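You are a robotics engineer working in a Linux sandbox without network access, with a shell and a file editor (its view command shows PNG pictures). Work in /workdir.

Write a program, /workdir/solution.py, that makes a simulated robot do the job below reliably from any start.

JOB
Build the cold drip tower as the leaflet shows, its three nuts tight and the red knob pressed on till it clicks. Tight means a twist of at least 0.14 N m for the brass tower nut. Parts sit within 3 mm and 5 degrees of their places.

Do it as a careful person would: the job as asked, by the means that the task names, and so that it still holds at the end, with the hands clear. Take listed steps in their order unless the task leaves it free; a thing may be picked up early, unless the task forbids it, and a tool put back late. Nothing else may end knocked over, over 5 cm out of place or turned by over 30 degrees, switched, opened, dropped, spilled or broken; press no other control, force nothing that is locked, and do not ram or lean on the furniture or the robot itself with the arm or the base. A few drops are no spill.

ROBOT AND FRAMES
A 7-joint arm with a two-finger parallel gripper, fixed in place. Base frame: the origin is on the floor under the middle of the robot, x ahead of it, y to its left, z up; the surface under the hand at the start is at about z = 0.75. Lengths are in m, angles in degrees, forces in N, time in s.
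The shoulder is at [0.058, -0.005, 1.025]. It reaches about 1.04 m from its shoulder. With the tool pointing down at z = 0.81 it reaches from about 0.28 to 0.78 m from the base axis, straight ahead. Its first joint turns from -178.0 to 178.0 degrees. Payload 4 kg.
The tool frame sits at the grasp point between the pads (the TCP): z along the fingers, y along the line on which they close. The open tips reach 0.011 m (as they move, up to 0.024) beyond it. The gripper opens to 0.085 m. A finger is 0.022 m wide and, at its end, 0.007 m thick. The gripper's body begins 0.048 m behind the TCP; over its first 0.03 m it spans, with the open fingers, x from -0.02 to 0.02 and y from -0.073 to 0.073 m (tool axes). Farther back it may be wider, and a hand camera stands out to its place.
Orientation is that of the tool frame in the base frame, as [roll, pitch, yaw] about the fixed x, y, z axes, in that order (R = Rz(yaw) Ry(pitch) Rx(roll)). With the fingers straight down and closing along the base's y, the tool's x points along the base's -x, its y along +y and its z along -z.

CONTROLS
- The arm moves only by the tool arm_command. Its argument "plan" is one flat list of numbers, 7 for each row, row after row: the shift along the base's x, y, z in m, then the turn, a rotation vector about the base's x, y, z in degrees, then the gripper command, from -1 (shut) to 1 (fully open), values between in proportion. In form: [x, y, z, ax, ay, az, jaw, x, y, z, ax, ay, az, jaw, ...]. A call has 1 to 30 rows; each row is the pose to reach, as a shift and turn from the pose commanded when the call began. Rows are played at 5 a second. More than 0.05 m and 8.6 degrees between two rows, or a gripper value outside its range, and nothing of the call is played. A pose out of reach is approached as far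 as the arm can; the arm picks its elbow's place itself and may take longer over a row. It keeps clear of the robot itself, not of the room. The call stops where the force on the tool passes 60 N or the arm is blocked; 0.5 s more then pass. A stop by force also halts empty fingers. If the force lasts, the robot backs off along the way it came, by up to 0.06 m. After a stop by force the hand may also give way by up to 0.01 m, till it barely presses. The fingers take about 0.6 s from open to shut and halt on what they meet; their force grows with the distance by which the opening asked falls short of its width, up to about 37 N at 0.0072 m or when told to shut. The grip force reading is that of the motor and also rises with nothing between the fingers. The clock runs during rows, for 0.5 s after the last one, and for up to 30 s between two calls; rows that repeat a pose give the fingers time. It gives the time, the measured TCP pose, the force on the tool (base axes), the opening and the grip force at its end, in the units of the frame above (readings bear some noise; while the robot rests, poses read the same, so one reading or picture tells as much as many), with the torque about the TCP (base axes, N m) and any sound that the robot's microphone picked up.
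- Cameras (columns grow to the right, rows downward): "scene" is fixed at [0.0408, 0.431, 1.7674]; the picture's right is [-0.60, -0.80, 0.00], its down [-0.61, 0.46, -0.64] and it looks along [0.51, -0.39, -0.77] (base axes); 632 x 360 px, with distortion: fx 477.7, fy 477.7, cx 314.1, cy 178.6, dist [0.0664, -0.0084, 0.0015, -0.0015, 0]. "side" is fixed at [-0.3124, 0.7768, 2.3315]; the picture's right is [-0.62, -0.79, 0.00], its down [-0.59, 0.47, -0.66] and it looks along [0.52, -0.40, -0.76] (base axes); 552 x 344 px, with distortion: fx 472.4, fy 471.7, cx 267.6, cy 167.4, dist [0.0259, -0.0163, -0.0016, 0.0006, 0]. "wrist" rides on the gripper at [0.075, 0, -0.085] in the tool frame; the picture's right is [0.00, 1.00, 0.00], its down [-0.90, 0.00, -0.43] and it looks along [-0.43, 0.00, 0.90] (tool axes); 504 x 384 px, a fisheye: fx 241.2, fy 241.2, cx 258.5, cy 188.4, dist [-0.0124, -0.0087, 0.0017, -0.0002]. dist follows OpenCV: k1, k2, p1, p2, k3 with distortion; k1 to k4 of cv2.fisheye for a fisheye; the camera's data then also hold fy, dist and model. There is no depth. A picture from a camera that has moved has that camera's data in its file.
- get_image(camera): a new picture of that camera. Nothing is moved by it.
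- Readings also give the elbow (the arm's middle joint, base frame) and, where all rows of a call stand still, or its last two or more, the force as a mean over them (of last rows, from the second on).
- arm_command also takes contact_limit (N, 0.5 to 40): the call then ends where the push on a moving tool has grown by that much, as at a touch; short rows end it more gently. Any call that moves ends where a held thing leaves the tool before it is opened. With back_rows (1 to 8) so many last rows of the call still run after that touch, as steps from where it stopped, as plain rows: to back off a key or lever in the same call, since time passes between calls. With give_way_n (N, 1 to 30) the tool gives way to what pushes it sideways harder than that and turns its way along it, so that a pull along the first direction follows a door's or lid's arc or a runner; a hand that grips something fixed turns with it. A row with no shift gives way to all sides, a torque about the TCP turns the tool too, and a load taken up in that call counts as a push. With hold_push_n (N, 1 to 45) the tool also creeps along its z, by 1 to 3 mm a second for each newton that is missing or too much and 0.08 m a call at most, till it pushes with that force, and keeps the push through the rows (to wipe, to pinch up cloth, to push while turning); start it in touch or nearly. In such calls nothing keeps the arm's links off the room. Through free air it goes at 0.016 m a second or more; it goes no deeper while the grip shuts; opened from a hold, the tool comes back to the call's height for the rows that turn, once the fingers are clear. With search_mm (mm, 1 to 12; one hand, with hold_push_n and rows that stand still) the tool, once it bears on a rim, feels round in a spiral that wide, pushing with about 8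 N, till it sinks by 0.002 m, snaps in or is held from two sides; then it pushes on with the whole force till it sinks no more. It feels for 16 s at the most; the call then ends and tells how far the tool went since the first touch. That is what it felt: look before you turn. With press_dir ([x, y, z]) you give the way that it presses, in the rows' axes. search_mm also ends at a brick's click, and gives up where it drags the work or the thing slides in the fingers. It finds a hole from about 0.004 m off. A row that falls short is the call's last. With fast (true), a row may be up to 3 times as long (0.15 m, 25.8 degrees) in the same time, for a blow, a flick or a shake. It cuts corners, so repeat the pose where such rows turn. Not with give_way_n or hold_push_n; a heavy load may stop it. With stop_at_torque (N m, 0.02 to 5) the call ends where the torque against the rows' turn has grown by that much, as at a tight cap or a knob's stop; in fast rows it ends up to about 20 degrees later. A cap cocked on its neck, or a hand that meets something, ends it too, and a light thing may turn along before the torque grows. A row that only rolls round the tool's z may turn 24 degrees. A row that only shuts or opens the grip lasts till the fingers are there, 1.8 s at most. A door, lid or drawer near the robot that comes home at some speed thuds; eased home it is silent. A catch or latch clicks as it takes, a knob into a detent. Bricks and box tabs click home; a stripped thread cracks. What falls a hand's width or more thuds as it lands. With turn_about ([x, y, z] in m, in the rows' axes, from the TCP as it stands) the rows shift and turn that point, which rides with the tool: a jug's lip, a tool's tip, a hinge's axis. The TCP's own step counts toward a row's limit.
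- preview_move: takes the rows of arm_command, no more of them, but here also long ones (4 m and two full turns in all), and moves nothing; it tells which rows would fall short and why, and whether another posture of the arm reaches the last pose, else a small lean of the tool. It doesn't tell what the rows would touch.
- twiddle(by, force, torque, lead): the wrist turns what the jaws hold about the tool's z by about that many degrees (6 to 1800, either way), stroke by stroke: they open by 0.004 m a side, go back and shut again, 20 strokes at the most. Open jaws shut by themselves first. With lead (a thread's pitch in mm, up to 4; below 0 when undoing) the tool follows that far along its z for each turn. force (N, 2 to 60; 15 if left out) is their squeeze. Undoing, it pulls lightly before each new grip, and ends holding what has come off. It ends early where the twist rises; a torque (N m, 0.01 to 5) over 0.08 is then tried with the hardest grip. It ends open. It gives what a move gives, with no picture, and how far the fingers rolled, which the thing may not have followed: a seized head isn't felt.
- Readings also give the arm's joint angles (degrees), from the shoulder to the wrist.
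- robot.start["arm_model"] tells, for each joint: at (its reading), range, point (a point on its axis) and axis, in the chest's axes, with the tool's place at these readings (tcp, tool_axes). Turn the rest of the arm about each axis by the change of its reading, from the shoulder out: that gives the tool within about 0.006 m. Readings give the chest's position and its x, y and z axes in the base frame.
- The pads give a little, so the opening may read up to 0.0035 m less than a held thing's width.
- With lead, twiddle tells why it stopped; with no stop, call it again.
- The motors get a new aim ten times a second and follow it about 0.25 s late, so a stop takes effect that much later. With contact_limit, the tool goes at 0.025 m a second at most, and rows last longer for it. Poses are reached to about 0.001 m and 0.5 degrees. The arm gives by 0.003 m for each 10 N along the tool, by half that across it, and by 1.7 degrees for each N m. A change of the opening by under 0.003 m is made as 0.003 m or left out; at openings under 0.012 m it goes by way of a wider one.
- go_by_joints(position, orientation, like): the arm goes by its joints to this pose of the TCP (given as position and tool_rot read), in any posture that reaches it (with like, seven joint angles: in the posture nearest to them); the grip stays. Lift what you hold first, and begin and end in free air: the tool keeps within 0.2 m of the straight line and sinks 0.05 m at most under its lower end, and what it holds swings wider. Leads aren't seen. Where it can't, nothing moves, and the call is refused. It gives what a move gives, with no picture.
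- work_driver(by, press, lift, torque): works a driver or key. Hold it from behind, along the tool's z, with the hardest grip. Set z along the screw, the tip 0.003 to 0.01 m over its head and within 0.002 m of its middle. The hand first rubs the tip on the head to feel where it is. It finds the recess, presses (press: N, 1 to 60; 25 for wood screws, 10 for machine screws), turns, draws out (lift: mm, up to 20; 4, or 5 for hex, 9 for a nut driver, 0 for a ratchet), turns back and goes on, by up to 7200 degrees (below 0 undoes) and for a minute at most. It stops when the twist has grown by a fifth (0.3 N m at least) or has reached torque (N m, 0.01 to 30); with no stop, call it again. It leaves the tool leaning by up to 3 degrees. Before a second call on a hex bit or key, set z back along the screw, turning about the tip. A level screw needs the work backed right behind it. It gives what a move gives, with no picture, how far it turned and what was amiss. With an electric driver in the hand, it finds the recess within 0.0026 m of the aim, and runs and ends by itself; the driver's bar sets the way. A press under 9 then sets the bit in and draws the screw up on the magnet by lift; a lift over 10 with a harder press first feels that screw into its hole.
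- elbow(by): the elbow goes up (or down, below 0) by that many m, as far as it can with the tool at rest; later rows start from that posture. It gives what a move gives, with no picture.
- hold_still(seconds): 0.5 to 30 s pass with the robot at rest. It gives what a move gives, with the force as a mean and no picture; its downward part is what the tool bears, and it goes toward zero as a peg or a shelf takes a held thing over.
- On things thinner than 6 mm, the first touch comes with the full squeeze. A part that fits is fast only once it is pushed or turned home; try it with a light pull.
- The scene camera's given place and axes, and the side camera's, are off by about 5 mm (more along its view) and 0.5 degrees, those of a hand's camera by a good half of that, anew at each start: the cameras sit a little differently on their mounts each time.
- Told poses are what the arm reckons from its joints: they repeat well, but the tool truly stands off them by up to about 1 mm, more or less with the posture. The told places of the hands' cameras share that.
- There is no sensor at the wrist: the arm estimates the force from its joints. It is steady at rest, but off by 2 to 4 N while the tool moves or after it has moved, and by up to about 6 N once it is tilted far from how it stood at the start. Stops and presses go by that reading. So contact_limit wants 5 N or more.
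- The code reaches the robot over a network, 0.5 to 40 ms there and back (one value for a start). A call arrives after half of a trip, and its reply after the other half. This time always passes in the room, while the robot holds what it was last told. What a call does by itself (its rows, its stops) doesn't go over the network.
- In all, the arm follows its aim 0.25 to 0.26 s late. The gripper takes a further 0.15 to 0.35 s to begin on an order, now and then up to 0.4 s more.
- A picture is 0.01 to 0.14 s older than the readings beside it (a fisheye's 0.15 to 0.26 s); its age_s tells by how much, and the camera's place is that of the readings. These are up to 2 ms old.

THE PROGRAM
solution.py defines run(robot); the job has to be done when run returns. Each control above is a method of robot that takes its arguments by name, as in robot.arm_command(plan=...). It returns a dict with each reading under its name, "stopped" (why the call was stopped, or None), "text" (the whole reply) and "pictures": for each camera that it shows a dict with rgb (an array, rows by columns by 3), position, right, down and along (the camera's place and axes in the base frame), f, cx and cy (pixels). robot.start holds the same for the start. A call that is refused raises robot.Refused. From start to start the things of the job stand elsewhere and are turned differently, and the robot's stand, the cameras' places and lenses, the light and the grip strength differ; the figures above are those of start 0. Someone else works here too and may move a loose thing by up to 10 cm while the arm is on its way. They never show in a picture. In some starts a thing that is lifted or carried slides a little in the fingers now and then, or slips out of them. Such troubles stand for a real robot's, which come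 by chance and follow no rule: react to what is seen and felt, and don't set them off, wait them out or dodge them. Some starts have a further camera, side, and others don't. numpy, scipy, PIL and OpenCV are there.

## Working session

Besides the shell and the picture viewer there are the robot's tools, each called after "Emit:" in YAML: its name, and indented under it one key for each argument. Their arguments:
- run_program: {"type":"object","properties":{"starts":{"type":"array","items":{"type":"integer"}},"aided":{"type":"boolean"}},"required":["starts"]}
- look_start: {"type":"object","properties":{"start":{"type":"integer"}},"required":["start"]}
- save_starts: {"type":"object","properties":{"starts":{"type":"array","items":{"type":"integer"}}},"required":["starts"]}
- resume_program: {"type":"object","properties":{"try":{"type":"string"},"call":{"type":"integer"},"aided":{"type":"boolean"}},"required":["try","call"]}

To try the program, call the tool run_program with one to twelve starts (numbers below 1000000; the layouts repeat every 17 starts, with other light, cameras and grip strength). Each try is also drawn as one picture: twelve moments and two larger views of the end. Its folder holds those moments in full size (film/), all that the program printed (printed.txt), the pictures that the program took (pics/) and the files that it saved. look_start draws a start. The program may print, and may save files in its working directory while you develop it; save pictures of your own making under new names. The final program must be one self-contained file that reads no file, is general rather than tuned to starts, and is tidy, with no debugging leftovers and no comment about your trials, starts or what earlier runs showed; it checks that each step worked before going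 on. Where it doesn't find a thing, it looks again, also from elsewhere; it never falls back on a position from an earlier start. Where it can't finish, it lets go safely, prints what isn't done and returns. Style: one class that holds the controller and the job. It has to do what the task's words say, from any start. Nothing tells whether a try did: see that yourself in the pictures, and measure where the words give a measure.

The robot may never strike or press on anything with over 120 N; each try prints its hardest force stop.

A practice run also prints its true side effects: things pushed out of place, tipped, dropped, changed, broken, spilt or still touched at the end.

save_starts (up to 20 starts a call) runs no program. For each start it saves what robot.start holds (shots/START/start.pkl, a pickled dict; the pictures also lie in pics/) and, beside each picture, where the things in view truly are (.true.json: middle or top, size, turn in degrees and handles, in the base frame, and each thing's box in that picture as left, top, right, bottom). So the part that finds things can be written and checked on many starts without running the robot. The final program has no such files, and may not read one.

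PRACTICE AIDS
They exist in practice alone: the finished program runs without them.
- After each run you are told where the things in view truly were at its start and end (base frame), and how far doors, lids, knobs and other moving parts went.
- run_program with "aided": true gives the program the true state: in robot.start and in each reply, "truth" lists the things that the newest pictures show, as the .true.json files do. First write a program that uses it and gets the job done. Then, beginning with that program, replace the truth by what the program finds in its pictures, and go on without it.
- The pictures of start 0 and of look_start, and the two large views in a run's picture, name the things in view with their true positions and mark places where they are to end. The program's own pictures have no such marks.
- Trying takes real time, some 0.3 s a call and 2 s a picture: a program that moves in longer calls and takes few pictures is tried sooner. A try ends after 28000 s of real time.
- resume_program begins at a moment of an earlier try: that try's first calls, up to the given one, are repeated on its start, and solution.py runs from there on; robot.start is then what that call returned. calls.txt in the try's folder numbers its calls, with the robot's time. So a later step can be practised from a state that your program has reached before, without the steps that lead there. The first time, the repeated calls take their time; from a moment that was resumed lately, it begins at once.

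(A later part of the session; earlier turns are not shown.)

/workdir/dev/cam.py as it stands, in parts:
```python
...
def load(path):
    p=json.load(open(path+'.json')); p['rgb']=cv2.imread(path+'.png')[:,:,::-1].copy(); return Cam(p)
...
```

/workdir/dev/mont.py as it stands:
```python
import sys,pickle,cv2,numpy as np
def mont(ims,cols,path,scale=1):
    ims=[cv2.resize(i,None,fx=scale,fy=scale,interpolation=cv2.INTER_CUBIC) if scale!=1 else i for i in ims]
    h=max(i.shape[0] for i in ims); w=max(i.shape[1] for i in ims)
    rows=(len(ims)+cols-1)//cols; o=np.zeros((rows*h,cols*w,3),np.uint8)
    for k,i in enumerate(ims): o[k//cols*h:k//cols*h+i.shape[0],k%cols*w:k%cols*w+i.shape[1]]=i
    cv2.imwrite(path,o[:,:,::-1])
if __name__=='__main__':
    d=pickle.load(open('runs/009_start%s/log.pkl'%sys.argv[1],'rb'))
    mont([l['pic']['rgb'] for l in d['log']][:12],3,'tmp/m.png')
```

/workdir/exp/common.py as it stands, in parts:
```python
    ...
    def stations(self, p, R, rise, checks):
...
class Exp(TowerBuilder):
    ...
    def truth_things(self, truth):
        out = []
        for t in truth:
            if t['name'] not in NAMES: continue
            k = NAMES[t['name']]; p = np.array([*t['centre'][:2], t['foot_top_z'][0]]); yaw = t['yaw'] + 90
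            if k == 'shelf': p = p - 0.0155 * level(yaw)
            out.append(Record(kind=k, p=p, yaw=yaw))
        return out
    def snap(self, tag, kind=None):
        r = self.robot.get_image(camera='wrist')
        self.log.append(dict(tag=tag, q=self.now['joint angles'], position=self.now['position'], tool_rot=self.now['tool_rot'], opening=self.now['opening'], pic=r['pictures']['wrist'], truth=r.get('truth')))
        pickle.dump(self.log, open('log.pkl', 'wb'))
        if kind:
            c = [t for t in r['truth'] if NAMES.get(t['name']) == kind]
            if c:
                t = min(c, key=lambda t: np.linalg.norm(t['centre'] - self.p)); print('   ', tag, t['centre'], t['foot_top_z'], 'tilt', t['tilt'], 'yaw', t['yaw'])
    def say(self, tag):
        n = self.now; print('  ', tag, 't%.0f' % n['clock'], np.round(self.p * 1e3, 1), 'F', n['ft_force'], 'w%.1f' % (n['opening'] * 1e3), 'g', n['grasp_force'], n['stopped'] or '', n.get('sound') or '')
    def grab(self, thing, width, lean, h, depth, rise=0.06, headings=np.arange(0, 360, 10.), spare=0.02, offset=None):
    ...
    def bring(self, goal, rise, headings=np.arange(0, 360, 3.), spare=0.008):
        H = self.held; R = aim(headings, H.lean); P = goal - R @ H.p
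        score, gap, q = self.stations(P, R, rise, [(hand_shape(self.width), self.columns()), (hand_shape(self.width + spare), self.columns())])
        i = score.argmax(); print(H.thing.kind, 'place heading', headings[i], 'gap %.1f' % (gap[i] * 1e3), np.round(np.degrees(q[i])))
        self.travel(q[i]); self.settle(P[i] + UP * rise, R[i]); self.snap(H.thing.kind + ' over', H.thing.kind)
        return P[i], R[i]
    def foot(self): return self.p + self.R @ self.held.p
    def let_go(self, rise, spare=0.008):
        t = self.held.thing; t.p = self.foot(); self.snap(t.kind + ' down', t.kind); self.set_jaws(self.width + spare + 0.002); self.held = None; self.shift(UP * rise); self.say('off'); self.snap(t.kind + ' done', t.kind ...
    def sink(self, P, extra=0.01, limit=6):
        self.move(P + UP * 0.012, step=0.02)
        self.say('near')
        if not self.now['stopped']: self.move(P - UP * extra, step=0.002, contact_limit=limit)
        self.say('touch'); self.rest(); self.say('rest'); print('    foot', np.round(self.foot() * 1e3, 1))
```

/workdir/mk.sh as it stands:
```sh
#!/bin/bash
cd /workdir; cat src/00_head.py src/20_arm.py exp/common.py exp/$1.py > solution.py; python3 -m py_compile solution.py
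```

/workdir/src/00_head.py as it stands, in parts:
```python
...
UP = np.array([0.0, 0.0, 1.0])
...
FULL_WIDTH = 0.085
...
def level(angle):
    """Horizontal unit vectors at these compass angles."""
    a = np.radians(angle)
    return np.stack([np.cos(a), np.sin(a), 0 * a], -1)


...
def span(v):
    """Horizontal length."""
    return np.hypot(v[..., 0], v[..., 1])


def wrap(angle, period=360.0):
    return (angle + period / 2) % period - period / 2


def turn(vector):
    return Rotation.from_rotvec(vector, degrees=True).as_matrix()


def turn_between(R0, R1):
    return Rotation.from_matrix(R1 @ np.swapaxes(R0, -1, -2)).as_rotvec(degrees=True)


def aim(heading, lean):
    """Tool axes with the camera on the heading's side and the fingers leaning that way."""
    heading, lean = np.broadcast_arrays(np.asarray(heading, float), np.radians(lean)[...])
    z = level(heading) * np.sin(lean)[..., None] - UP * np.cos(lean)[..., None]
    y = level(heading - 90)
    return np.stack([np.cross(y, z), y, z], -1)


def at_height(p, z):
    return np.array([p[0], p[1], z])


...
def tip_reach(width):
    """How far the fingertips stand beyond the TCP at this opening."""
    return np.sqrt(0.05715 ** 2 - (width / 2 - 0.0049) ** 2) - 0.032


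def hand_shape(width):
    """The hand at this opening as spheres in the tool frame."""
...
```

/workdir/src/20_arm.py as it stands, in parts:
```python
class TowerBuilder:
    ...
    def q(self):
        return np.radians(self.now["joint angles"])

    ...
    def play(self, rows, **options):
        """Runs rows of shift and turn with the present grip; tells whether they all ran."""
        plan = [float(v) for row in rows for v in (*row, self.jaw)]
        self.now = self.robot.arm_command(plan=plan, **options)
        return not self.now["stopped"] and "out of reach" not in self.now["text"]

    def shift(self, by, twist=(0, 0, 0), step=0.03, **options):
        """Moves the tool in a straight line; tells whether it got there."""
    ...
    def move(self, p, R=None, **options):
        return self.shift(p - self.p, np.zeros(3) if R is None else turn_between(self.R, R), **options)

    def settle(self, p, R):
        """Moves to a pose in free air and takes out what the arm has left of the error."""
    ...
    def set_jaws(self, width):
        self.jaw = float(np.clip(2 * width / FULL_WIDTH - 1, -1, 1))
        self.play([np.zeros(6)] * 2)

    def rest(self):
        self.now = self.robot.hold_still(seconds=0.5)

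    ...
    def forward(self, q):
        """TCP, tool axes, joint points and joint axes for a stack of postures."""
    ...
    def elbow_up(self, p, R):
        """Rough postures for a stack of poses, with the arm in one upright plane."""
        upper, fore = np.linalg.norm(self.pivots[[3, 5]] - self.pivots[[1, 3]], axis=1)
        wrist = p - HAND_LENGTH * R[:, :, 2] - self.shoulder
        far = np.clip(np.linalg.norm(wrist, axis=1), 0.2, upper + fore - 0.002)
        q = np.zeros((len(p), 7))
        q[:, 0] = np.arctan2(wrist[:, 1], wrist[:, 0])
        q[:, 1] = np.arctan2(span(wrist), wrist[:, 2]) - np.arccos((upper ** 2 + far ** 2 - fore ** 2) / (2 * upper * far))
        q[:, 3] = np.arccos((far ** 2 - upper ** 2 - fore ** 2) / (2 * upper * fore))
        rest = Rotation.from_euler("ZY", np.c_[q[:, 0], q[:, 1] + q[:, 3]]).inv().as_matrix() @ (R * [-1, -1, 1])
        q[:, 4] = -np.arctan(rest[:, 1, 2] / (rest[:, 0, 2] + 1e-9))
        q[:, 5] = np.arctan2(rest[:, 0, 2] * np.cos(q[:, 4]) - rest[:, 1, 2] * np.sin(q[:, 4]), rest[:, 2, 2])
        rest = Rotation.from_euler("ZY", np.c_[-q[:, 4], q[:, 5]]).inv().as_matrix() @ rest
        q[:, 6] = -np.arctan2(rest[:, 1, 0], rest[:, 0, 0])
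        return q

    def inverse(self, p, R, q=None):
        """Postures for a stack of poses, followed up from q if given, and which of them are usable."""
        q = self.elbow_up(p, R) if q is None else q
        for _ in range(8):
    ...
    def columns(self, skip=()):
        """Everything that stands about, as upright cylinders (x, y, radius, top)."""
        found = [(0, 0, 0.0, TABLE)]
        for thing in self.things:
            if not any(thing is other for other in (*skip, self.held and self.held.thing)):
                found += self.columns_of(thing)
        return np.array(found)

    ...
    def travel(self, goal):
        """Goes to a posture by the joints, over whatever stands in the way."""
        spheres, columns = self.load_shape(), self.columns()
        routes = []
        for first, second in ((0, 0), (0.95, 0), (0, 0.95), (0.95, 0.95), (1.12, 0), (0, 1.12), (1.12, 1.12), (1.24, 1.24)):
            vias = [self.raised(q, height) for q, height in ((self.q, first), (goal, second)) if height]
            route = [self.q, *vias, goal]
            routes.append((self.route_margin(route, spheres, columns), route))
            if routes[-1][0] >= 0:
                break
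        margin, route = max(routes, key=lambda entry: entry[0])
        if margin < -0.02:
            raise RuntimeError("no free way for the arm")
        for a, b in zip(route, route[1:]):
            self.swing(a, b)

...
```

```bash
cd /workdir; python3 - <<'E'
s=open('src/20_arm.py').read()
a=s.index("        for a, b in zip(route, route[1:]):\n            self.swing"); 
s=s[:a]+'''        for posture in route[1:]:
            self.swing(posture)

    def swing(self, goal):
        """Takes the tool along the way that it has when all joints turn evenly to this posture."""
        start = self.q
        tcp, R = self.forward(np.linspace(start, goal, 21))[:2]
        pace = max(np.linalg.norm(np.diff(tcp, axis=0), axis=1).max() / 0.04,
                   np.linalg.norm(turn_between(R[:-1], R[1:]), axis=1).max() / 6.5)
        tcp, R = self.forward(np.linspace(start, goal, int(20 * pace) + 2)[1:])[:2]
        for part in np.array_split(np.arange(len(tcp)), len(tcp) // 20 + 1):
            self.play(np.hstack([tcp[part] - self.p, turn_between(self.R, R[part])]))
            if self.now["stopped"]:
                raise RuntimeError("the arm was stopped on its way: %s" % self.now["stopped"])
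        off = np.degrees(self.q - goal)
        if np.abs(off).max() > 8: print('      posture off', off.round(), 'goal', np.degrees(goal).round())
        if np.abs(off).max() > 15:
            self.go_by_joints(goal)

    def go_by_joints(self, q):
        tcp, R = (v[0] for v in self.forward(q[None])[:2])
        try:
            self.now = self.robot.go_by_joints(
                position=tcp.tolist(), orientation=Rotation.from_matrix(R).as_euler("xyz", degrees=True).tolist(),
                like=np.degrees(q).tolist())
        except self.robot.Refused:
            print('      refused')
            return False
        return True
'''
open('src/20_arm.py','w').write(s)
E
./mk.sh e1
```

```text
(no output)
```

Emit:
run_program:
  starts: [0]
  aided: true

```text
start 0: the program crashed; ended at 119 s after 81 calls; force stops 0; side effects: none; picture: runs/014_start0/film.png
truly, at the start (base frame, m): tower base middle [0.655, -0.029, 0.877], turned -90.0 degrees; wooden pillar middle [0.491, 0.282, 0.81], turned -86.0 degrees; wooden pillar middle [0.543, 0.285, 0.81], turned -86.0 degrees; wooden pillar middle [0.494, 0.232, 0.81], turned -86.0 degrees; ring shelf middle [0.709, 0.169, 0.756], turned 1.0 degrees; wooden pillar middle [0.546, 0.235, 0.81], turned -86.0 degrees; wooden pillar middle [0.498, 0.182, 0.81], turned -86.0 degrees; wooden pillar middle [0.55, 0.185, 0.81], turned -86.0 degrees; ring shelf middle [0.883, 0.308, 0.756], turned -63.0 degrees; banded carafe middle [0.804, 0.046, 0.785], turned 158.0 degrees; carafe funnel middle [0.446, -0.01, 0.758], turned 152.0 degrees; amber grounds glass middle [0.502, -0.301, 0.781], turned -12.0 degrees; steel filter middle [0.379, -0.431, 0.777], turned -137.0 degrees; spreader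 dish middle [0.492, -0.166, 0.757], turned -172.0 degrees; blue water glass middle [0.723, -0.485, 0.789], turned 110.0 degrees; valve needle middle [0.527, 0.136, 0.812], turned -86.0 degrees
truly, at the end (base frame, m): tower base middle [0.655, -0.029, 0.877], turned -90.0 degrees; wooden pillar middle [0.491, 0.282, 0.81], turned -86.0 degrees; wooden pillar middle [0.543, 0.286, 0.81], turned -86.0 degrees; wooden pillar middle [0.495, 0.232, 0.81], turned -86.0 degrees; ring shelf middle [0.709, 0.169, 0.756], turned 1.0 degrees; wooden pillar middle [0.547, 0.236, 0.81], turned -86.0 degrees; wooden pillar middle [0.44, 0.349, 0.761], turned 141.0 degrees; wooden pillar middle [0.55, 0.186, 0.81], turned -86.0 degrees; ring shelf middle [0.883, 0.308, 0.756], turned -63.0 degrees; banded carafe middle [0.657, -0.029, 0.801], turned -32.0 degrees; carafe funnel middle [0.656, -0.029, 0.837], turned 102.0 degrees; amber grounds glass middle [0.502, -0.301, 0.781], turned -12.0 degrees; steel filter middle [0.379, -0.431, 0.777], turned -137.0 degrees; spreader dish middle [0.492, -0.166, 0.757], turned -172.0 degrees; blue water glass middle [0.723, -0.485, 0.789], turned 110.0 degrees; valve needle middle [0.527, 0.136, 0.812], turned -86.0 degrees
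10.2 780.8] F [2.5, -0.4, -2.2] w55.9 g 36.8  
   lift t69 [446.2 -10.3 841.4] F [-0.4, 1.8, -1.7] w55.9 g 36.5  
    funnel held [0.446, -0.01, 0.819] [0.811, 0.828] tilt 0 yaw 152.0
funnel place heading 309.0 gap 2.8 [ -3.  42.   0.  44.  -0.  94. -48.]
    funnel over [0.655, -0.029, 1.027] [1.018, 1.036] tilt 0 yaw 101.0
   near t80 [655.3 -29.  872. ] F [-1.1, 0.3, -2.0] w55.9 g 36.7  
   touch t82 [655.4 -28.4 863.4] F [-0.9, 1.5, -2.6] w55.9 g 36.7 stopped in row 9: the force on the tool changed by as much as was asked; the commanded pose now lies on the row's line, as far along as the tool got 
   rest t83 [654.8 -29.2 863.7] F [-1.8, 0.0, -3.2] w55.9 g 36.5  
    foot [654.9 -29.4 832.9]
    funnel down [0.655, -0.029, 0.841] [0.827, 0.856] tilt 9 yaw 101.0
   off t87 [ 655.1  -28.6 1052.1] F [2.1, 1.3, -1.4] w65.7 g 0.0  
    funnel done [0.656, -0.029, 0.837] [0.829, 0.846] tilt 0 yaw 102.0
pillar pick heading 350.0 gap 2.9 [ 54.  33.   1. 137. -69. -53.  11.]
      posture off [11. -0. 12.  1.  0.  1. -0.] goal [  56.    2.    3.  119. -109.  -53.   73.]
      posture off [ 9.  0. 12. -0.  1.  7. -3.] goal [ 54.  33.   1. 137. -69. -53.  11.]
   grip t109 [490.8 183.4 853.1] F [-1.0, -0.5, 0.1] w16.3 g 36.6  
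   lift t110 [490.7 183.4 902.9] F [-0.5, 1.0, -1.8] w16.3 g 36.8  
    pillar held [0.499, 0.183, 0.86] [0.81, 0.91] tilt 1 yaw -78.0
pillar place heading 285.0 gap 5.2 [ 21.  49.  -1.  46.  58.  93. -98.]
Traceback (most recent call last):
  File "solution.py", line 419, in run
    e.grab(t, .018, 58, .088, .016, rise=0.05, spare=.014); P, R = e.bring(at_height(r, .766) + off * level(30.), .25)
                                                                   ~~~~~~~^^^^^^^^^^^^^^^^^^^^^^^^^^^^^^^^^^^^^^^^^^^^
  File "solution.py", line 399, in bring
    self.travel(q[i]); self.settle(P[i] + UP * rise, R[i]); self.snap(H.thing.kind + ' over', H.thing.kind)
    ~~~~~~~~~~~^^^^^^
  File "solution.py", line 290, in travel
    self.swing(posture)
    ~~~~~~~~~~^^^^^^^^^
  File "solution.py", line 302, in swing
    raise RuntimeError("the arm was stopped on its way: %s" % self.now["stopped"])
RuntimeError: the arm was stopped on its way: stopped in row 15: the held thing left the tool; the commanded pose is now the measured one
```

```bash
cd /workdir; cut -c1-230 $(ls -d runs/* | tail -1)/printed.txt | grep -v "^    \(carafe\|funnel\) \(held\|over\)"
```

```text
carafe pick heading 130.0 gap 10.5 [  6.  75.   0.  16.   7.  85. 123.]
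      posture off [-11.   2. -31.  -1.  17.   2.  -8.] goal [  6.  26.  -1.  36.   8. 113. 127.]
   grip t28 [803.2  46.4 807.2] F [0.3, 0.0, 1.7] w62.7 g 36.5  
   lift t30 [802.6  46.3 826.9] F [-1.0, -1.5, -4.5] w62.7 g 37.2  
carafe place heading 300.0 gap 1.6 [ -6.  49.   1.  27.  -7. 109. -55.]
      posture off [  5.  -0.  22.   2. -16.   1.   5.] goal [ -6.  49.   1.  27.  -7. 109. -55.]
   near t47 [655.7 -29.3 833.6] F [-2.0, -0.2, -0.8] w62.7 g 36.7  
   touch t50 [656.9 -29.8 823. ] F [-1.4, 0.0, -1.4] w62.7 g 36.5 stopped in row 10: the force on the tool changed by as much as was asked; the commanded pose now lies on the row's line, as far along as the tool got 
   rest t51 [655.3 -30.1 823.2] F [-1.0, 0.3, -1.6] w62.7 g 36.2  
    foot [654.7 -29.3 766.7]
    carafe down [0.655, -0.028, 0.801] [0.766, 0.836] tilt 0 yaw -32.0
   off t54 [ 655.2  -29.6 1072.7] F [-1.0, 0.8, -3.1] w73.3 g 0.1  
    carafe done [0.655, -0.028, 0.801] [0.766, 0.836] tilt 0 yaw -32.0
funnel pick heading 0.0 gap 10.3 [ -2.  27.  -0. 115.   0.  38.   2.]
      posture off [-7.  0. -8. -0.  2. -0. -2.] goal [-2. 10.  0. 82. -0. 88.  2.]
   grip t68 [446.3 -10.2 780.8] F [2.5, -0.4, -2.2] w55.9 g 36.8  
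   lift t69 [446.2 -10.3 841.4] F [-0.4, 1.8, -1.7] w55.9 g 36.5  
funnel place heading 309.0 gap 2.8 [ -3.  42.   0.  44.  -0.  94. -48.]
   near t80 [655.3 -29.  872. ] F [-1.1, 0.3, -2.0] w55.9 g 36.7  
   touch t82 [655.4 -28.4 863.4] F [-0.9, 1.5, -2.6] w55.9 g 36.7 stopped in row 9: the force on the tool changed by as much as was asked; the commanded pose now lies on the row's line, as far along as the tool got 
   rest t83 [654.8 -29.2 863.7] F [-1.8, 0.0, -3.2] w55.9 g 36.5  
    foot [654.9 -29.4 832.9]
    funnel down [0.655, -0.029, 0.841] [0.827, 0.856] tilt 9 yaw 101.0
   off t87 [ 655.1  -28.6 1052.1] F [2.1, 1.3, -1.4] w65.7 g 0.0  
    funnel done [0.656, -0.029, 0.837] [0.829, 0.846] tilt 0 yaw 102.0
pillar pick heading 350.0 gap 2.9 [ 54.  33.   1. 137. -69. -53.  11.]
      posture off [11. -0. 12.  1.  0.  1. -0.] goal [  56.    2.    3.  119. -109.  -53.   73.]
      posture off [ 9.  0. 12. -0.  1.  7. -3.] goal [ 54.  33.   1. 137. -69. -53.  11.]
   grip t109 [490.8 183.4 853.1] F [-1.0, -0.5, 0.1] w16.3 g 36.6  
   lift t110 [490.7 183.4 902.9] F [-0.5, 1.0, -1.8] w16.3 g 36.8  
    pillar held [0.499, 0.183, 0.86] [0.81, 0.91] tilt 1 yaw -78.0
pillar place heading 285.0 gap 5.2 [ 21.  49.  -1.  46.  58.  93. -98.]
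Traceback (most recent call last):
  File "solution.py", line 419, in run
    e.grab(t, .018, 58, .088, .016, rise=0.05, spare=.014); P, R = e.bring(at_height(r, .766) + off * level(30.), .25)
                                                                   ~~~~~~~^^^^^^^^^^^^^^^^^^^^^^^^^^^^^^^^^^^^^^^^^^^^
  File "solution.py", line 399, in bring
    self.travel(q[i]); self.settle(P[i] + UP * rise, R[i]); self.snap(H.thing.kind + ' over', H.thing.kind)
    ~~~~~~~~~~~^^^^^^
  File "solution.py", line 290, in travel
    self.swing(posture)
    ~~~~~~~~~~^^^^^^^^^
  File "solution.py", line 302, in swing
    raise RuntimeError("the arm was stopped on its way: %s" % self.now["stopped"])
RuntimeError: the arm was stopped on its way: stopped in row 15: the held thing left the tool; the commanded pose is now the measured one
```

```bash
cd /workdir; tail -12 runs/014_start0/calls.txt | tr '\n' ';'; python3 - <<'E'
import pickle,sys,glob,cv2
sys.path.insert(0,'dev')
from mont import mont
L=pickle.load(open('runs/014_start0/log.pkl','rb'))
f=sorted(glob.glob('runs/014_start0/film/*')); print(f)
mont([l['pic']['rgb'] for l in L[-3:]]+[cv2.imread(x)[:,:,::-1] for x in f[-3:]],3,'tmp/m.png')
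E
```

```text
70 104.3 s get_image;71 105.2 s arm_command;72 105.9 s arm_command;73 106.6 s arm_command;74 107.3 s arm_command;75 107.4 s get_image;76 108.7 s arm_command;77 109.6 s arm_command;78 109.6 s get_image;79 112.2 s arm_command;80 115.9 s arm_command;81 119.2 s arm_command;['runs/014_start0/film/00_0s.png', 'runs/014_start0/film/01_14s.png', 'runs/014_start0/film/02_20s.png', 'runs/014_start0/film/03_32s.png', 'runs/014_start0/film/04_47s.png', 'runs/014_start0/film/05_61s.png', 'runs/014_start0/film/06_66s.png', 'runs/014_start0/film/07_77s.png', 'runs/014_start0/film/08_89s.png', 'runs/014_start0/film/09_105s.png', 'runs/014_start0/film/10_112s.png', 'runs/014_start0/film/11_119s.png']
```

View /workdir/tmp/m.png

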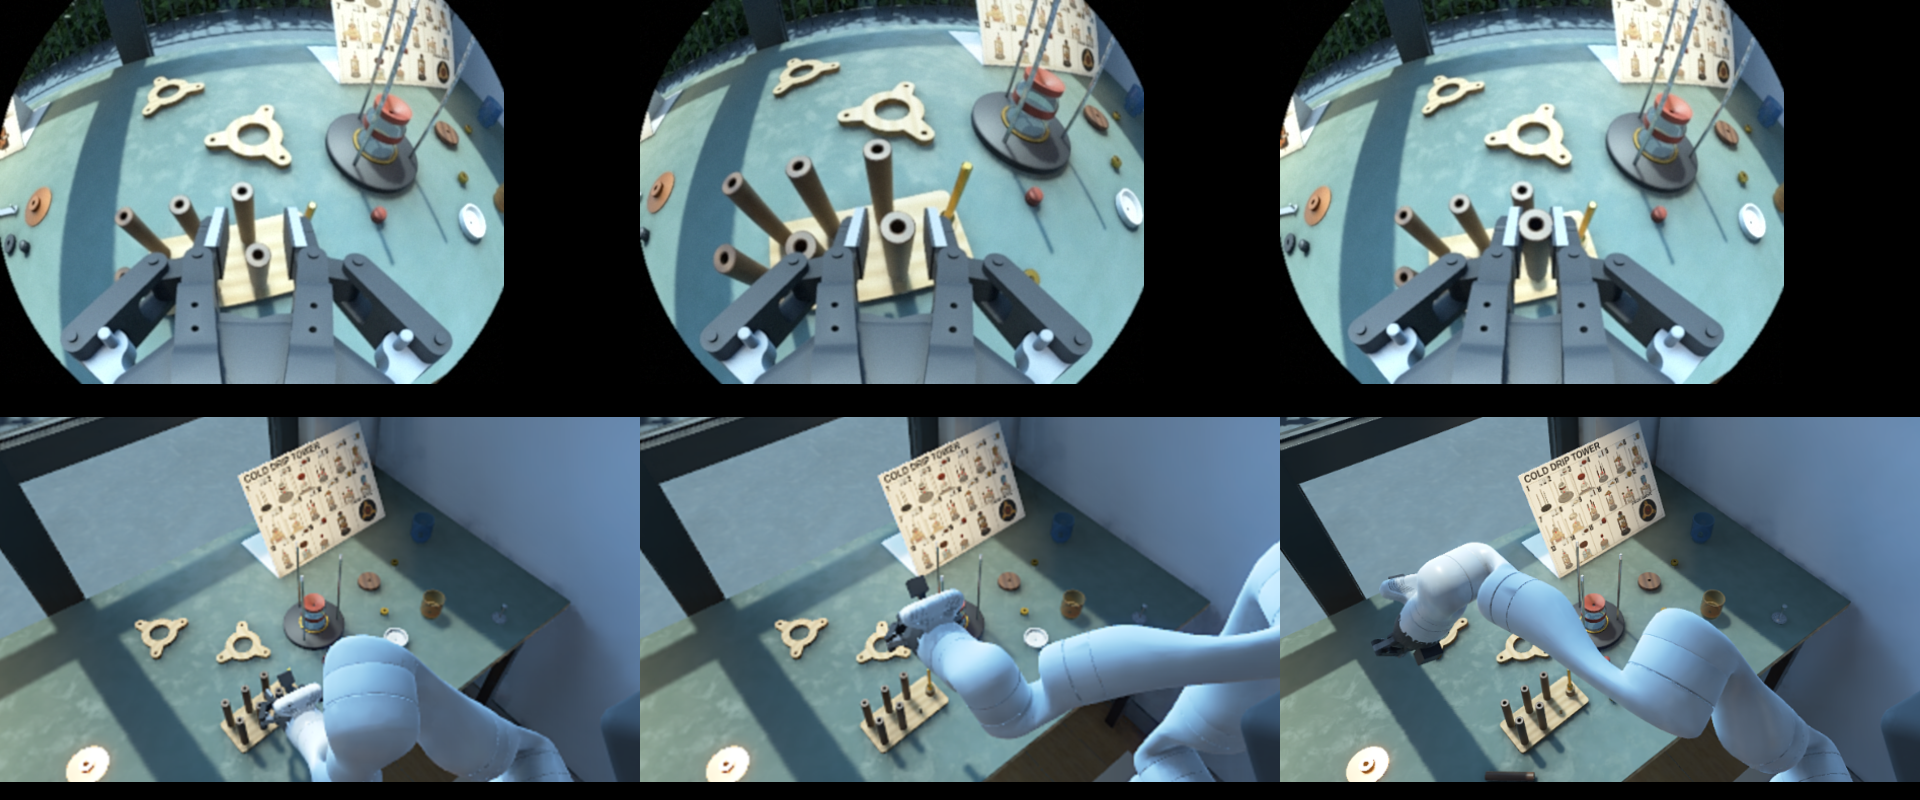

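```bash
cd /workdir; python3 - <<'E'
s=open('src/20_arm.py').read()
s=s.replace('''        q[:, 6] = -np.arctan2(rest[:, 1, 0], rest[:, 0, 0])
        return q
''','''        q[:, 6] = -np.arctan2(rest[:, 1, 0], rest[:, 0, 0])
        flipped = wrap(q * [1, 1, 1, 1, 1, -1, 1] + [0, 0, 0, 0, np.pi, 0, np.pi], 2 * np.pi)
        nearer = np.linalg.norm(flipped - self.q, axis=1) < np.linalg.norm(q - self.q, axis=1)
        fits = np.all(np.abs(flipped[:, [4, 6]]) < np.radians([135, 155]), 1)
        return np.where((fits & (nearer | (np.abs(q[:, 6]) > np.radians(165))))[:, None], flipped, q)
''')
s=s.replace('''        if np.abs(off).max() > 15:
            self.go_by_joints(goal)
''','''        if np.abs(off).max() > 8:
            t=self.now['clock']; self.now = self.robot.elbow(by=0.2); print('      after elbow', np.degrees(self.q - goal).round(), round(self.now['clock']-t,1), (self.p-tcp[-1]).round(4))
''')
open('src/20_arm.py','w').write(s)
s=open('exp/common.py').read()
s=s.replace("    def snap(self","""    def resume(self):
        self.things = self.truth_things(self.robot.get_image(camera='scene')['truth'])
        for k, p in [('knob',(.5469,.0141)),('nut',(.5725,-.2021)),('nut',(.6892,-.349)),('nut',(.4628,.0578)),('lid',(.677,-.2408))]: self.things.append(Record(kind=k,p=np.array([*p,.75]),yaw=0))
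        self.base = self.get('base')[0]; self.C = self.base.p
        self.rods = sorted(self.C + 0.062 * level(self.base.yaw + np.array([0,120,240])), key=lambda r: -span(r))
    def get(self, k): return sorted([t for t in self.things if t.kind == k], key=lambda t: span(t.p))
    def free(self, k): return [t for t in self.get(k) if span(t.p - self.C) > .07]
    def snap(self""")
s=s.replace("n['stopped'] or ''","(n['stopped'] or '')[:45]")
open('exp/common.py','w').write(s)
E
cat > exp/e2.py <<'E'
def run(robot):
    e = Exp(robot); e.resume()
    for r, off in zip(e.rods, (0, .001, .002)):
        t = e.free('pillar')[0]
        e.grab(t, .018, 58, .088, .016, rise=0.05, spare=.014); P, R = e.bring(at_height(r, .766) + off * level(30.), .25)
        e.move(P + UP * 0.230, step=0.002, contact_limit=6); e.say('enter'); e.snap('enter', 'pillar')
        if e.now['stopped']:
            e.play([np.zeros(6)] * 5, hold_push_n=8, search_mm=4, press_dir=[0,0,-1]); print(e.now['text'][:300]); e.snap('searched', 'pillar')
        e.sink(P + (e.p - P) * [1,1,0]); e.let_go(.25 if e.foot()[2] < .8 else .03)
E
./mk.sh e2; sed -n 56,68p runs/014_start0/calls.txt | tr '\n' ';'
```

```text
56 79.6 s arm_command;57 82.0 s arm_command;58 83.0 s hold_still;59 83.0 s get_image;60 84.4 s arm_command;61 87.0 s arm_command;62 87.0 s get_image;63 89.4 s arm_command;64 93.9 s arm_command;65 99.9 s arm_command;66 102.1 s arm_command;67 102.8 s arm_command;68 103.5 s arm_command;
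```

Emit:
resume_program:
  try: "014_start0"
  call: 62
  aided: true

```text
start 0: the program ran to its end; ended at 219 s after 102 calls; force stops 0; side effects: none; picture: runs/015_start0/film.png
truly, at the start (base frame, m): tower base middle [0.655, -0.029, 0.877], turned -90.0 degrees; wooden pillar middle [0.491, 0.282, 0.81], turned -86.0 degrees; wooden pillar middle [0.543, 0.285, 0.81], turned -86.0 degrees; wooden pillar middle [0.494, 0.232, 0.81], turned -86.0 degrees; ring shelf middle [0.709, 0.169, 0.756], turned 1.0 degrees; wooden pillar middle [0.546, 0.235, 0.81], turned -86.0 degrees; wooden pillar middle [0.498, 0.182, 0.81], turned -86.0 degrees; wooden pillar middle [0.55, 0.185, 0.81], turned -86.0 degrees; ring shelf middle [0.883, 0.308, 0.756], turned -63.0 degrees; banded carafe middle [0.804, 0.046, 0.785], turned 158.0 degrees; carafe funnel middle [0.446, -0.01, 0.758], turned 152.0 degrees; amber grounds glass middle [0.502, -0.301, 0.781], turned -12.0 degrees; steel filter middle [0.379, -0.431, 0.777], turned -137.0 degrees; spreader dish middle [0.492, -0.166, 0.757], turned -172.0 degrees; blue water glass middle [0.723, -0.485, 0.789], turned 110.0 degrees; valve needle middle [0.527, 0.136, 0.812], turned -86.0 degrees
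truly, at the end (base frame, m): tower base middle [0.655, -0.029, 0.877], turned -89.0 degrees; wooden pillar middle [0.623, 0.025, 0.816], turned -127.0 degrees; wooden pillar middle [0.542, 0.286, 0.81], turned -86.0 degrees; wooden pillar middle [0.625, -0.083, 0.816], turned -66.0 degrees; ring shelf middle [0.709, 0.169, 0.756], turned 1.0 degrees; wooden pillar middle [0.546, 0.236, 0.81], turned -86.0 degrees; wooden pillar middle [0.716, -0.028, 0.816], turned -140.0 degrees; wooden pillar middle [0.55, 0.186, 0.81], turned -86.0 degrees; ring shelf middle [0.883, 0.308, 0.756], turned -63.0 degrees; banded carafe middle [0.656, -0.03, 0.801], turned -31.0 degrees; carafe funnel middle [0.655, -0.031, 0.837], turned 107.0 degrees; amber grounds glass middle [0.502, -0.301, 0.781], turned -12.0 degrees; steel filter middle [0.379, -0.431, 0.777], turned -137.0 degrees; spreader dish middle [0.492, -0.166, 0.757], turned -172.0 degrees; blue water glass middle [0.723, -0.485, 0.789], turned 110.0 degrees; valve needle middle [0.527, 0.136, 0.812], turned -86.0 degrees
w -88.0
   near t169 [614.6 -82.6 870.6] F [-0.4, 1.9, -0.9] w16.7 g 37.3  
   touch t170 [614.7 -82.8 865.2] F [1.7, 1.9, -3.1] w16.7 g 37.0 stopped in row 5: the force on the tool chang 
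   rest t171 [614.7 -82.8 865.3] F [2.0, 1.8, -2.6] w16.7 g 37.2  
    foot [623.4 -82.7 772.6]
    pillar down [0.624, -0.083, 0.823] [0.773, 0.873] tilt 1 yaw -77.0
   off t176 [ 614.3  -83.9 1116.7] F [-0.5, -1.6, -2.1] w27.0 g 0.1  
    pillar done [0.625, -0.083, 0.816] [0.766, 0.866] tilt 0 yaw -67.0
pillar pick heading 50.0 gap 7.0 [ 15.  33.  -2. 140.  37. -51.  -4.]
      posture off [-47.   3. -49.  -1.   3.   3.  -1.] goal [  2.   1. -14. 120. 101. -29. -83.]
      after elbow [-47.   3. -49.  -1.   3.   3.  -1.] 0.8 [ 0.0003 -0.0004  0.0002]
      posture off [-17.   3. -22.  -1.  -9.   7.  15.] goal [ 15.  33.  -2. 140.  37. -51.  -4.]
      after elbow [-10.   1. -13.  -1.  -5.   5.   8.] 1.1 [-0.0004  0.0003  0.    ]
   grip t193 [485.6 276.4 853.2] F [-2.8, 1.0, -1.6] w17.5 g 37.3  
   lift t194 [485.8 276.8 903.9] F [-2.7, -1.7, -2.2] w17.5 g 36.9  
    pillar held [0.49, 0.283, 0.861] [0.811, 0.911] tilt 0 yaw -86.0
pillar place heading 30.0 gap 5.8 [-24.  11.  -6. 110. 105. -39. -78.]
      posture off [ -9.   1. -10.  -0.   2.   2.  -1.] goal [-24.  11.  -6. 110. 105. -39. -78.]
      after elbow [ -9.   1. -10.  -0.   2.   2.  -1.] 0.8 [-0.0002  0.     -0.0006]
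    pillar over [0.625, 0.026, 1.065] [1.015, 1.115] tilt 1 yaw -115.0
   enter t204 [ 619.    21.9 1096.9] F [-2.7, -0.5, -1.0] w17.5 g 36.3 stopped in row 9: the force on the tool chang 
    enter [0.625, 0.026, 1.054] [1.004, 1.104] tilt 1 yaw -115.0
clock: 209.3
position: [0.6182, 0.0189, 1.0822]
tool_rot: [-178.4, -58.7, 28.8]
ft_force: [-2.4, -0.2, 1.3]
mean force: [-2.97, 0.3, 5.45]
moment: [-0.11, -0.05, 0.03]
opening: 0.0171
grasp_force: 37.0
joint angles: [-33.4, 14.9, -17.1, 112.9, 100.0, -36.8, -69.8]
elbow: [0.1451, -0.0629, 1.4321]
jo
    searched [0.624, 0.023, 1.04] [0.989, 1.09] tilt 1 yaw -119.0
   near t212 [617.8  20.3 869.7] F [-3.1, 5.6, 0.0] w16.7 g 36.5  
   touch t214 [617.9  20.4 861.6] F [-1.7, 5.7, -2.7] w16.7 g 36.6 stopped in row 6: the force on the tool chang 
   rest t215 [618.   20.3 861.6] F [-2.9, 6.2, -3.0] w16.7 g 36.7  
    foot [624.8  25.7 768.9]
    pillar down [0.623, 0.024, 0.819] [0.769, 0.869] tilt 1 yaw -124.0
   off t219 [ 618.5   18.7 1113.8] F [-1.5, 0.1, -5.0] w26.2 g 0.0  
    pillar done [0.623, 0.025, 0.816] [0.766, 0.866] tilt 0 yaw -127.0
```

```bash
cd /workdir; cut -c1-330 $(ls -d runs/* | tail -1)/printed.txt | head -60
```

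```text
pillar pick heading 350.0 gap 2.9 [ 54.  33.   1. 137. -69. -53.  11.]
      posture off [11. -0. 11.  0. -0.  1. -0.] goal [  56.    2.    3.  119. -109.  -53.   73.]
      after elbow [11. -0. 11.  0. -0.  1.  0.] 0.8 [-0.0003  0.0009 -0.    ]
      posture off [10.  0. 14.  0.  1.  7. -3.] goal [ 54.  33.   1. 137. -69. -53.  11.]
      after elbow [10.  0. 14.  0.  1.  7. -3.] 0.8 [-0.0009 -0.0002  0.    ]
   grip t111 [490.5 183.1 852.6] F [-1.2, 0.3, -0.5] w16.7 g 37.0  
   lift t112 [490.3 182.9 903.1] F [0.5, 0.6, -0.4] w16.7 g 36.9  
    pillar held [0.499, 0.182, 0.861] [0.81, 0.911] tilt 2 yaw -73.0
pillar place heading 285.0 gap 5.4 [  21.   49.   -1.   46. -122.  -93.   82.]
      posture off [ 10.   1.  28.   1. -21.   8.   7.] goal [  21.   49.   -1.   46. -122.  -93.   82.]
      after elbow [  6.   0.  18.   1. -12.   5.   4.] 1.2 [ 0.0005  0.     -0.0002]
    pillar over [0.717, -0.03, 1.067] [1.017, 1.117] tilt 1 yaw -138.0
   enter t123 [ 714.6  -21.4 1088.5] F [0.1, -1.4, -0.6] w16.7 g 36.7  
    enter [0.717, -0.029, 1.046] [0.996, 1.096] tilt 1 yaw -138.0
   near t126 [715.  -21.  870.4] F [-0.6, -0.2, 1.3] w16.7 g 36.7  
   touch t128 [714.8 -21.3 857.8] F [0.4, -0.4, 1.4] w16.3 g 37.1 stopped in row 11: the force on the tool chan 
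   rest t130 [714.9 -21.3 857.8] F [0.4, -0.4, 1.1] w16.3 g 36.5  
    foot [716.9 -29.3 765.1]
    pillar down [0.717, -0.028, 0.816] [0.766, 0.866] tilt 0 yaw -141.0
   off t133 [ 714.   -21.5 1107.8] F [1.2, -0.5, 2.2] w26.2 g 0.0  
    pillar done [0.717, -0.028, 0.816] [0.766, 0.866] tilt 0 yaw -141.0
pillar pick heading 0.0 gap 7.0 [ 56.  33.   1. 137. -60. -52.   9.]
   grip t147 [485.7 232.2 852.7] F [-0.9, -0.1, -0.2] w17.5 g 36.7  
   lift t148 [485.4 232.3 903. ] F [-2.7, -1.2, -1.2] w17.5 g 36.7  
    pillar held [0.494, 0.233, 0.861] [0.811, 0.911] tilt 0 yaw -86.0
pillar place heading 354.0 gap 5.2 [-36.   7. -28. 117.  21.  -1. -17.]
      posture off [ 11.  -1.  12.   0.  30.  -1. -31.] goal [-36.   7. -28. 117.  21.  -1. -17.]
      after elbow [ 11.  -1.  11.   0.  30.  -1. -31.] 0.8 [ 0.0008 -0.0004  0.0002]
    pillar over [0.626, -0.082, 1.067] [1.017, 1.117] tilt 0 yaw -92.0
   enter t161 [ 617.   -81.4 1096.2] F [-1.2, 0.7, -0.5] w17.5 g 36.5 stopped in row 11: the force on the tool chan 
    enter [0.626, -0.082, 1.054] [1.004, 1.104] tilt 0 yaw -92.0
clock: 166.1
position: [0.6134, -0.0841, 1.0821]
tool_rot: [-178.4, -58.5, -7.3]
ft_force: [0.6, -0.1, -0.7]
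mean force: [-1.68, 0.27, 4.83]
moment: [0.11, -0.08, 0.28]
opening: 0.0175
grasp_force: 36.8
joint angles: [-10.1, 7.2, 1.8, 121.9, 37.3, -9.3, -34.7]
elbow: [0.1109, -0.0149, 1.442]
joints 
    searched [0.624, -0.084, 1.04] [0.99, 1.09] tilt 2 yaw -88.0
   near t169 [614.6 -82.6 870.6] F [-0.4, 1.9, -0.9] w16.7 g 37.3  
   touch t170 [614.7 -82.8 865.2] F [1.7, 1.9, -3.1] w16.7 g 37.0 stopped in row 5: the force on the tool chang 
   rest t171 [614.7 -82.8 865.3] F [2.0, 1.8, -2.6] w16.7 g 37.2  
    foot [623.4 -82.7 772.6]
    pillar down [0.624, -0.083, 0.823] [0.773, 0.873] tilt 1 yaw -77.0
   off t176 [ 614.3  -83.9 1116.7] F [-0.5, -1.6, -2.1] w27.0 g 0.1  
    pillar done [0.625, -0.083, 0.816] [0.766, 0.866] tilt 0 yaw -67.0
pillar pick heading 50.0 gap 7.0 [ 15.  33.  -2. 140.  37. -51.  -4.]
      posture off [-47.   3. -49.  -1.   3.   3.  -1.] goal [  2.   1. -14. 120. 101. -29. -83.]
      after elbow [-47.   3. -49.  -1.   3.   3.  -1.] 0.8 [ 0.0003 -0.0004  0.0002]
      posture off [-17.   3. -22.  -1.  -9.   7.  15.] goal [ 15.  33.  -2. 140.  37. -51.  -4.]
      after elbow [-10.   1. -13.  -1.  -5.   5.   8.] 1.1 [-0.0004  0.0003  0.    ]
   grip t193 [485.6 276.4 853.2] F [-2.8, 1.0, -1.6] w17.5 g 37.3  
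   lift t194 [485.8 276.8 903.9] F [-2.7, -1.7, -2.2] w17.5 g 36.9  
    pillar held [0.49, 0.283, 0.861] [0.811, 0.911] tilt 0 yaw -86.0
pillar place heading 30.0 gap 5.8 [-24.  11.  -6. 110. 105. -39. -78.]
      posture off [ -9.   1. -10.  -0.   2.   2.  -1.] goal [-24.  11.  -6. 110. 105. -39. -78.]
```

```bash
cd /workdir; python3 - <<'E'
s=open('src/20_arm.py').read()
a=s.index("        off = np.degrees(self.q - goal)"); b=s.index("    def go_by_joints")
s=s[:a]+'''        elbows = self.forward(np.array([self.q, goal]))[2][:, 3]
        if np.linalg.norm(elbows[0] - elbows[1]) > 0.06 or np.linalg.norm(self.p - tcp[-1]) > 0.01:
            print('      posture off', np.degrees(self.q - goal).round(), 'goal', np.degrees(goal).round(), (elbows[0] - elbows[1]).round(3), (self.p - tcp[-1]).round(3))
            self.go_by_joints(goal)

'''+s[b:]
open('src/20_arm.py','w').write(s)
s=open('exp/common.py').read()
s+='''
    def grasps(self, kind, width, h, depth, leans, offs=(0,)):
        P, R = [], []
        for lean in leans:
            hh = max(h, 0.003 + depth * np.cos(np.radians(lean)) + 0.011 * abs(np.sin(np.radians(lean))))
            for off in offs:
                spots = [(0.033 * level(f), f + s) for f in range(38, 83, 4) for s in (90, -90)] if kind == 'shelf' else [(np.zeros(3), 0)]
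                for c, heading in spots:
                    r = aim(heading, lean); R.append(r); P.append(c + UP * hh - r @ [off, 0, tip_reach(width) - depth])
        return np.array(P), np.array(R)
    def poses(self, p, yaws, Pg, Rg):
        T = turn(np.outer(yaws, UP))
        return (p + np.einsum('sij,gj->gsi', T, Pg)).reshape(-1, 3), np.einsum('sij,gjk->gsik', T, Rg).reshape(-1, 3, 3)
    def do(self, t, goal, gyaw, width, h, depth, leans, offs=(0,), rise=.04, rise2=.05, spare=.016, ignore=()):
        Pg, Rg = self.grasps(t.kind, width, h, depth, leans, offs); G = len(Pg)
        sym = np.arange(0, 360, 120. if t.kind == 'shelf' else 6.); wide = min(width + spare, FULL_WIDTH)
        P, R = self.poses(t.p, t.yaw + sym, Pg, Rg)
        s1, g1, q1 = self.stations(P, R, rise, [(hand_shape(wide), self.columns([t])), (hand_shape(width), self.columns([t]))])
        P2, R2 = self.poses(goal, gyaw + sym, Pg, Rg); cols = self.columns([t, *ignore])
        s2, g2, q2 = self.stations(P2, R2, rise2, [(hand_shape(width + .008), cols), (hand_shape(width), cols)])
        a, b = s1.reshape(G, -1), s2.reshape(G, -1); g = (np.minimum(a.max(1), b.max(1)) + .2 * (a.max(1) + b.max(1))).argmax()
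        i, j = g * len(sym) + a[g].argmax(), g * len(sym) + b[g].argmax()
        print(t.kind, 'lean %.0f' % np.degrees(np.arctan2(Rg[g][2, 0], -Rg[g][2, 2])), 'gaps %.1f %.1f' % (g1[i] * 1e3, g2[j] * 1e3), np.degrees(q1[i]).round(), np.degrees(q2[j]).round())
        self.set_jaws(wide); self.travel(q1[i]); self.settle(P[i] + UP * rise, R[i]); self.snap(t.kind + ' hover')
        c = [u for u in self.truth_things(self.log[-1]['truth']) if u.kind == t.kind]
        if c:
            u = min(c, key=lambda u: span(u.p - t.p))
            if span(u.p - t.p) > 0.004:
                print('MOVED', u.p - t.p); t.p = u.p; t.yaw = u.yaw; return self.do(t, goal, gyaw, width, h, depth, leans, offs, rise, rise2, spare, ignore)
        self.move(P[i] + UP * 0.01); self.settle(P[i], R[i]); self.snap(t.kind + ' pre'); self.set_jaws(0); self.say('grip')
        self.held = Record(thing=t, p=-Pg[g] @ Rg[g], R=Rg[g].T)
        self.shift(UP * rise); self.snap(t.kind + ' held', t.kind)
        q, _ = self.inverse(P2[[j]] + UP * rise2, R2[[j]])
        self.travel(q[0]); self.settle(P2[j] + UP * rise2, R2[j]); self.snap(t.kind + ' over', t.kind); t.yaw = gyaw
        return P2[j], R2[j]
    def thread(self, P, top, deep=.008):
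        self.move(P + UP * (top - self.foot()[2] + self.p[2] - P[2] - deep), step=0.002, contact_limit=6); self.say('enter')
        if self.now['stopped']:
            self.play([np.zeros(6)] * 5, hold_push_n=8, search_mm=4, press_dir=[0,0,-1]); print('   ', self.now['text'].split('\\n')[-1][:200]); self.say('searched'); self.snap('searched', self.held.thing.kind)
'''
open('exp/common.py','w').write(s)
E
cat > exp/e2.py <<'E'
def run(robot):
    e = Exp(robot); e.resume(); C = e.C
    P, R = e.do(e.free('shelf')[0], at_height(C, .866), e.base.yaw, .022, .008, .007, (-10,-5,0,5,10), rise2=.15)
    e.thread(P, 1.004); e.sink(P); e.let_go(.17)
    P, R = e.do(e.get('amber')[0], at_height(C, .866), 0, .056, .05, .012, (0,5), (0,.004), rise2=.15); e.sink(P); e.let_go(.13)
    P, R = e.do(e.get('filter')[0], at_height(C, .876), 0, .011, .05, .007, (0,5), rise2=.14, ignore=e.get('amber')); e.sink(P); e.let_go(.11)
    P, R = e.do(e.get('dish')[0], at_height(C, .926), 0, .06, .011, .007, (0,5), rise2=.09); e.sink(P); e.let_go(.09)
    for r in e.rods:
        P, R = e.do(e.free('pillar')[0], at_height(r, .878), 0, .018, .088, .014, (25,), rise=.05, rise2=.136, spare=.014)
        e.thread(P, 1.004); e.sink(P); e.let_go(.07)
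    P, R = e.do(e.free('shelf')[0], at_height(C, .978), e.base.yaw, .022, .008, .007, (20,25,30), rise2=.04, rise=.02)
    e.thread(P, 1.004); e.sink(P); e.let_go(.06)
E
./mk.sh e2
```

```text
(no output)
```

Emit:
resume_program:
  try: "015_start0"
  call: 164
  aided: true

```text
start 0: the program ran to its end; ended at 500 s after 241 calls; force stops 2, the hardest at 64 N; side effects: none; picture: runs/016_start0/film.png
truly, at the start (base frame, m): tower base middle [0.655, -0.029, 0.877], turned -90.0 degrees; wooden pillar middle [0.491, 0.282, 0.81], turned -86.0 degrees; wooden pillar middle [0.543, 0.285, 0.81], turned -86.0 degrees; wooden pillar middle [0.494, 0.232, 0.81], turned -86.0 degrees; ring shelf middle [0.709, 0.169, 0.756], turned 1.0 degrees; wooden pillar middle [0.546, 0.235, 0.81], turned -86.0 degrees; wooden pillar middle [0.498, 0.182, 0.81], turned -86.0 degrees; wooden pillar middle [0.55, 0.185, 0.81], turned -86.0 degrees; ring shelf middle [0.883, 0.308, 0.756], turned -63.0 degrees; banded carafe middle [0.804, 0.046, 0.785], turned 158.0 degrees; carafe funnel middle [0.446, -0.01, 0.758], turned 152.0 degrees; amber grounds glass middle [0.502, -0.301, 0.781], turned -12.0 degrees; steel filter middle [0.379, -0.431, 0.777], turned -137.0 degrees; spreader dish middle [0.492, -0.166, 0.757], turned -172.0 degrees; blue water glass middle [0.723, -0.485, 0.789], turned 110.0 degrees; valve needle middle [0.527, 0.136, 0.812], turned -86.0 degrees
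truly, at the end (base frame, m): tower base middle [0.655, -0.029, 0.877], turned -90.0 degrees; wooden pillar middle [0.717, -0.029, 0.93], turned -111.0 degrees; wooden pillar middle [0.543, 0.285, 0.81], turned -86.0 degrees; wooden pillar middle [0.528, 0.172, 0.768], turned 30.0 degrees; ring shelf middle [0.648, -0.015, 0.865], turned 30.0 degrees; wooden pillar middle [0.546, 0.235, 0.81], turned -90.0 degrees; wooden pillar middle [0.718, -0.028, 0.816], turned -137.0 degrees; wooden pillar middle [0.624, 0.026, 0.918], turned -112.0 degrees; ring shelf middle [0.668, -0.031, 1.007], turned -94.0 degrees; banded carafe middle [0.655, -0.028, 0.801], turned -33.0 degrees; carafe funnel middle [0.655, -0.027, 0.837], turned 100.0 degrees; amber grounds glass middle [0.653, -0.029, 0.889], turned 22.0 degrees; steel filter middle [0.652, -0.029, 0.888], turned -86.0 degrees; spreader dish middle [0.653, -0.028, 0.926], turned -151.0 degrees; blue water glass middle [0.723, -0.485, 0.789], turned 110.0 degrees; valve needle middle [0.527, 0.135, 0.812], turned -86.0 degrees
he tool passe 
   rest t425 [ 621.1  -88.3 1030.1] F [-4.6, 1.0, 3.1] w0.0 g 29.5  
    foot [631.  -89.3 932.5]
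    pillar down [0.718, -0.03, 0.93] [0.88, 0.98] tilt 1 yaw -111.0
   off t429 [ 622.6  -89.3 1097.2] F [-0.8, 0.7, -4.3] w9.9 g 0.1  
    pillar done [0.717, -0.029, 0.93] [0.88, 0.98] tilt 0 yaw -111.0
pillar lean 25 gaps 11.9 6.0 [ 20.  23.   1. 112.  -4.  20.   6.] [ 3. 16. -0. 80.  2. 58. -4.]
   grip t441 [546.8 181.5 858.7] F [-3.7, -1.4, -2.2] w16.7 g 36.4  
    pillar held [0.551, 0.184, 0.86] [0.809, 0.91] tilt 1 yaw -90.0
    pillar over [0.625, 0.026, 1.064] [1.014, 1.114] tilt 0 yaw -112.0
   enter t450 [ 619.2   23.9 1094.8] F [-1.5, -0.2, 0.3] w16.7 g 37.0  
   near t451 [619.1  24.9 987.8] F [0.9, -0.5, -1.7] w16.7 g 37.0  
   touch t454 [619.6  24.7 966.6] F [-1.7, -0.3, 1.3] w16.7 g 37.0  
   rest t455 [619.6  24.6 966.5] F [-1.6, -0.2, 0.9] w16.7 g 36.2  
    foot [624.4  24.9 868.5]
    pillar down [0.625, 0.025, 0.918] [0.868, 0.968] tilt 0 yaw -112.0
   off t458 [ 619.    24.5 1036.8] F [0.1, 1.4, -2.6] w27.0 g 0.1  
    pillar done [0.624, 0.025, 0.918] [0.868, 0.968] tilt 1 yaw -112.0
shelf lean 30 gaps 4.3 13.8 [23. 72. -0. 34.  3. 44. -6.] [  3.  20.  -1.  90.   9.  41. -17.]
MOVED [-0.047746   0.0435223  0.       ]
shelf lean 30 gaps 4.3 13.8 [ 28.  67.  -0.  46.   6.  37. -11.] [  3.  20.  -1.  90.   9.  41. -17.]
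   grip t477 [801.3 372.1 780.3] F [-0.9, -1.0, -1.3] w20.9 g 36.3  
    shelf held [0.833, 0.35, 0.776] [0.768, 0.783] tilt 1 yaw -64.0
    shelf over [0.668, -0.03, 1.025] [1.016, 1.033] tilt 1 yaw -93.0
   enter t490 [ 651.1    5.1 1033.9] F [-1.0, -0.3, 1.3] w20.9 g 36.8 stopped in row 11: the force on the tool chan 
    stopped in row 5: it sank and bears again, or is held from two sides; the commanded pose is now the measured one
   searched t494 [ 649.1    5.  1026.5] F [-3.8, 0.5, -0.5] w20.5 g 36.6 stopped in row 5: it sank and bears again, or 
    searched [0.667, -0.031, 1.007] [0.989, 1.025] tilt 8 yaw -94.0
   near t495 [ 649.2    4.9 1025.6] F [-10.9, 0.4, 9.9] w20.5 g 36.5  
   touch t497 [ 649.4    5.  1026.4] F [-4.9, 0.6, 0.3] w20.5 g 36.8 stopped in row 4: the force on the tool chang 
   rest t498 [ 649.4    5.1 1026.4] F [-5.4, 1.1, 0.5] w20.5 g 36.4  
    foot [655.4 -30.5 998.7]
    shelf down [0.668, -0.031, 1.007] [0.989, 1.025] tilt 8 yaw -94.0
   off t500 [ 650.     4.6 1086. ] F [-1.3, -1.5, -2.7] w30.4 g 0.2  
    shelf done [0.668, -0.031, 1.007] [0.988, 1.026] tilt 8 yaw -94.0
```

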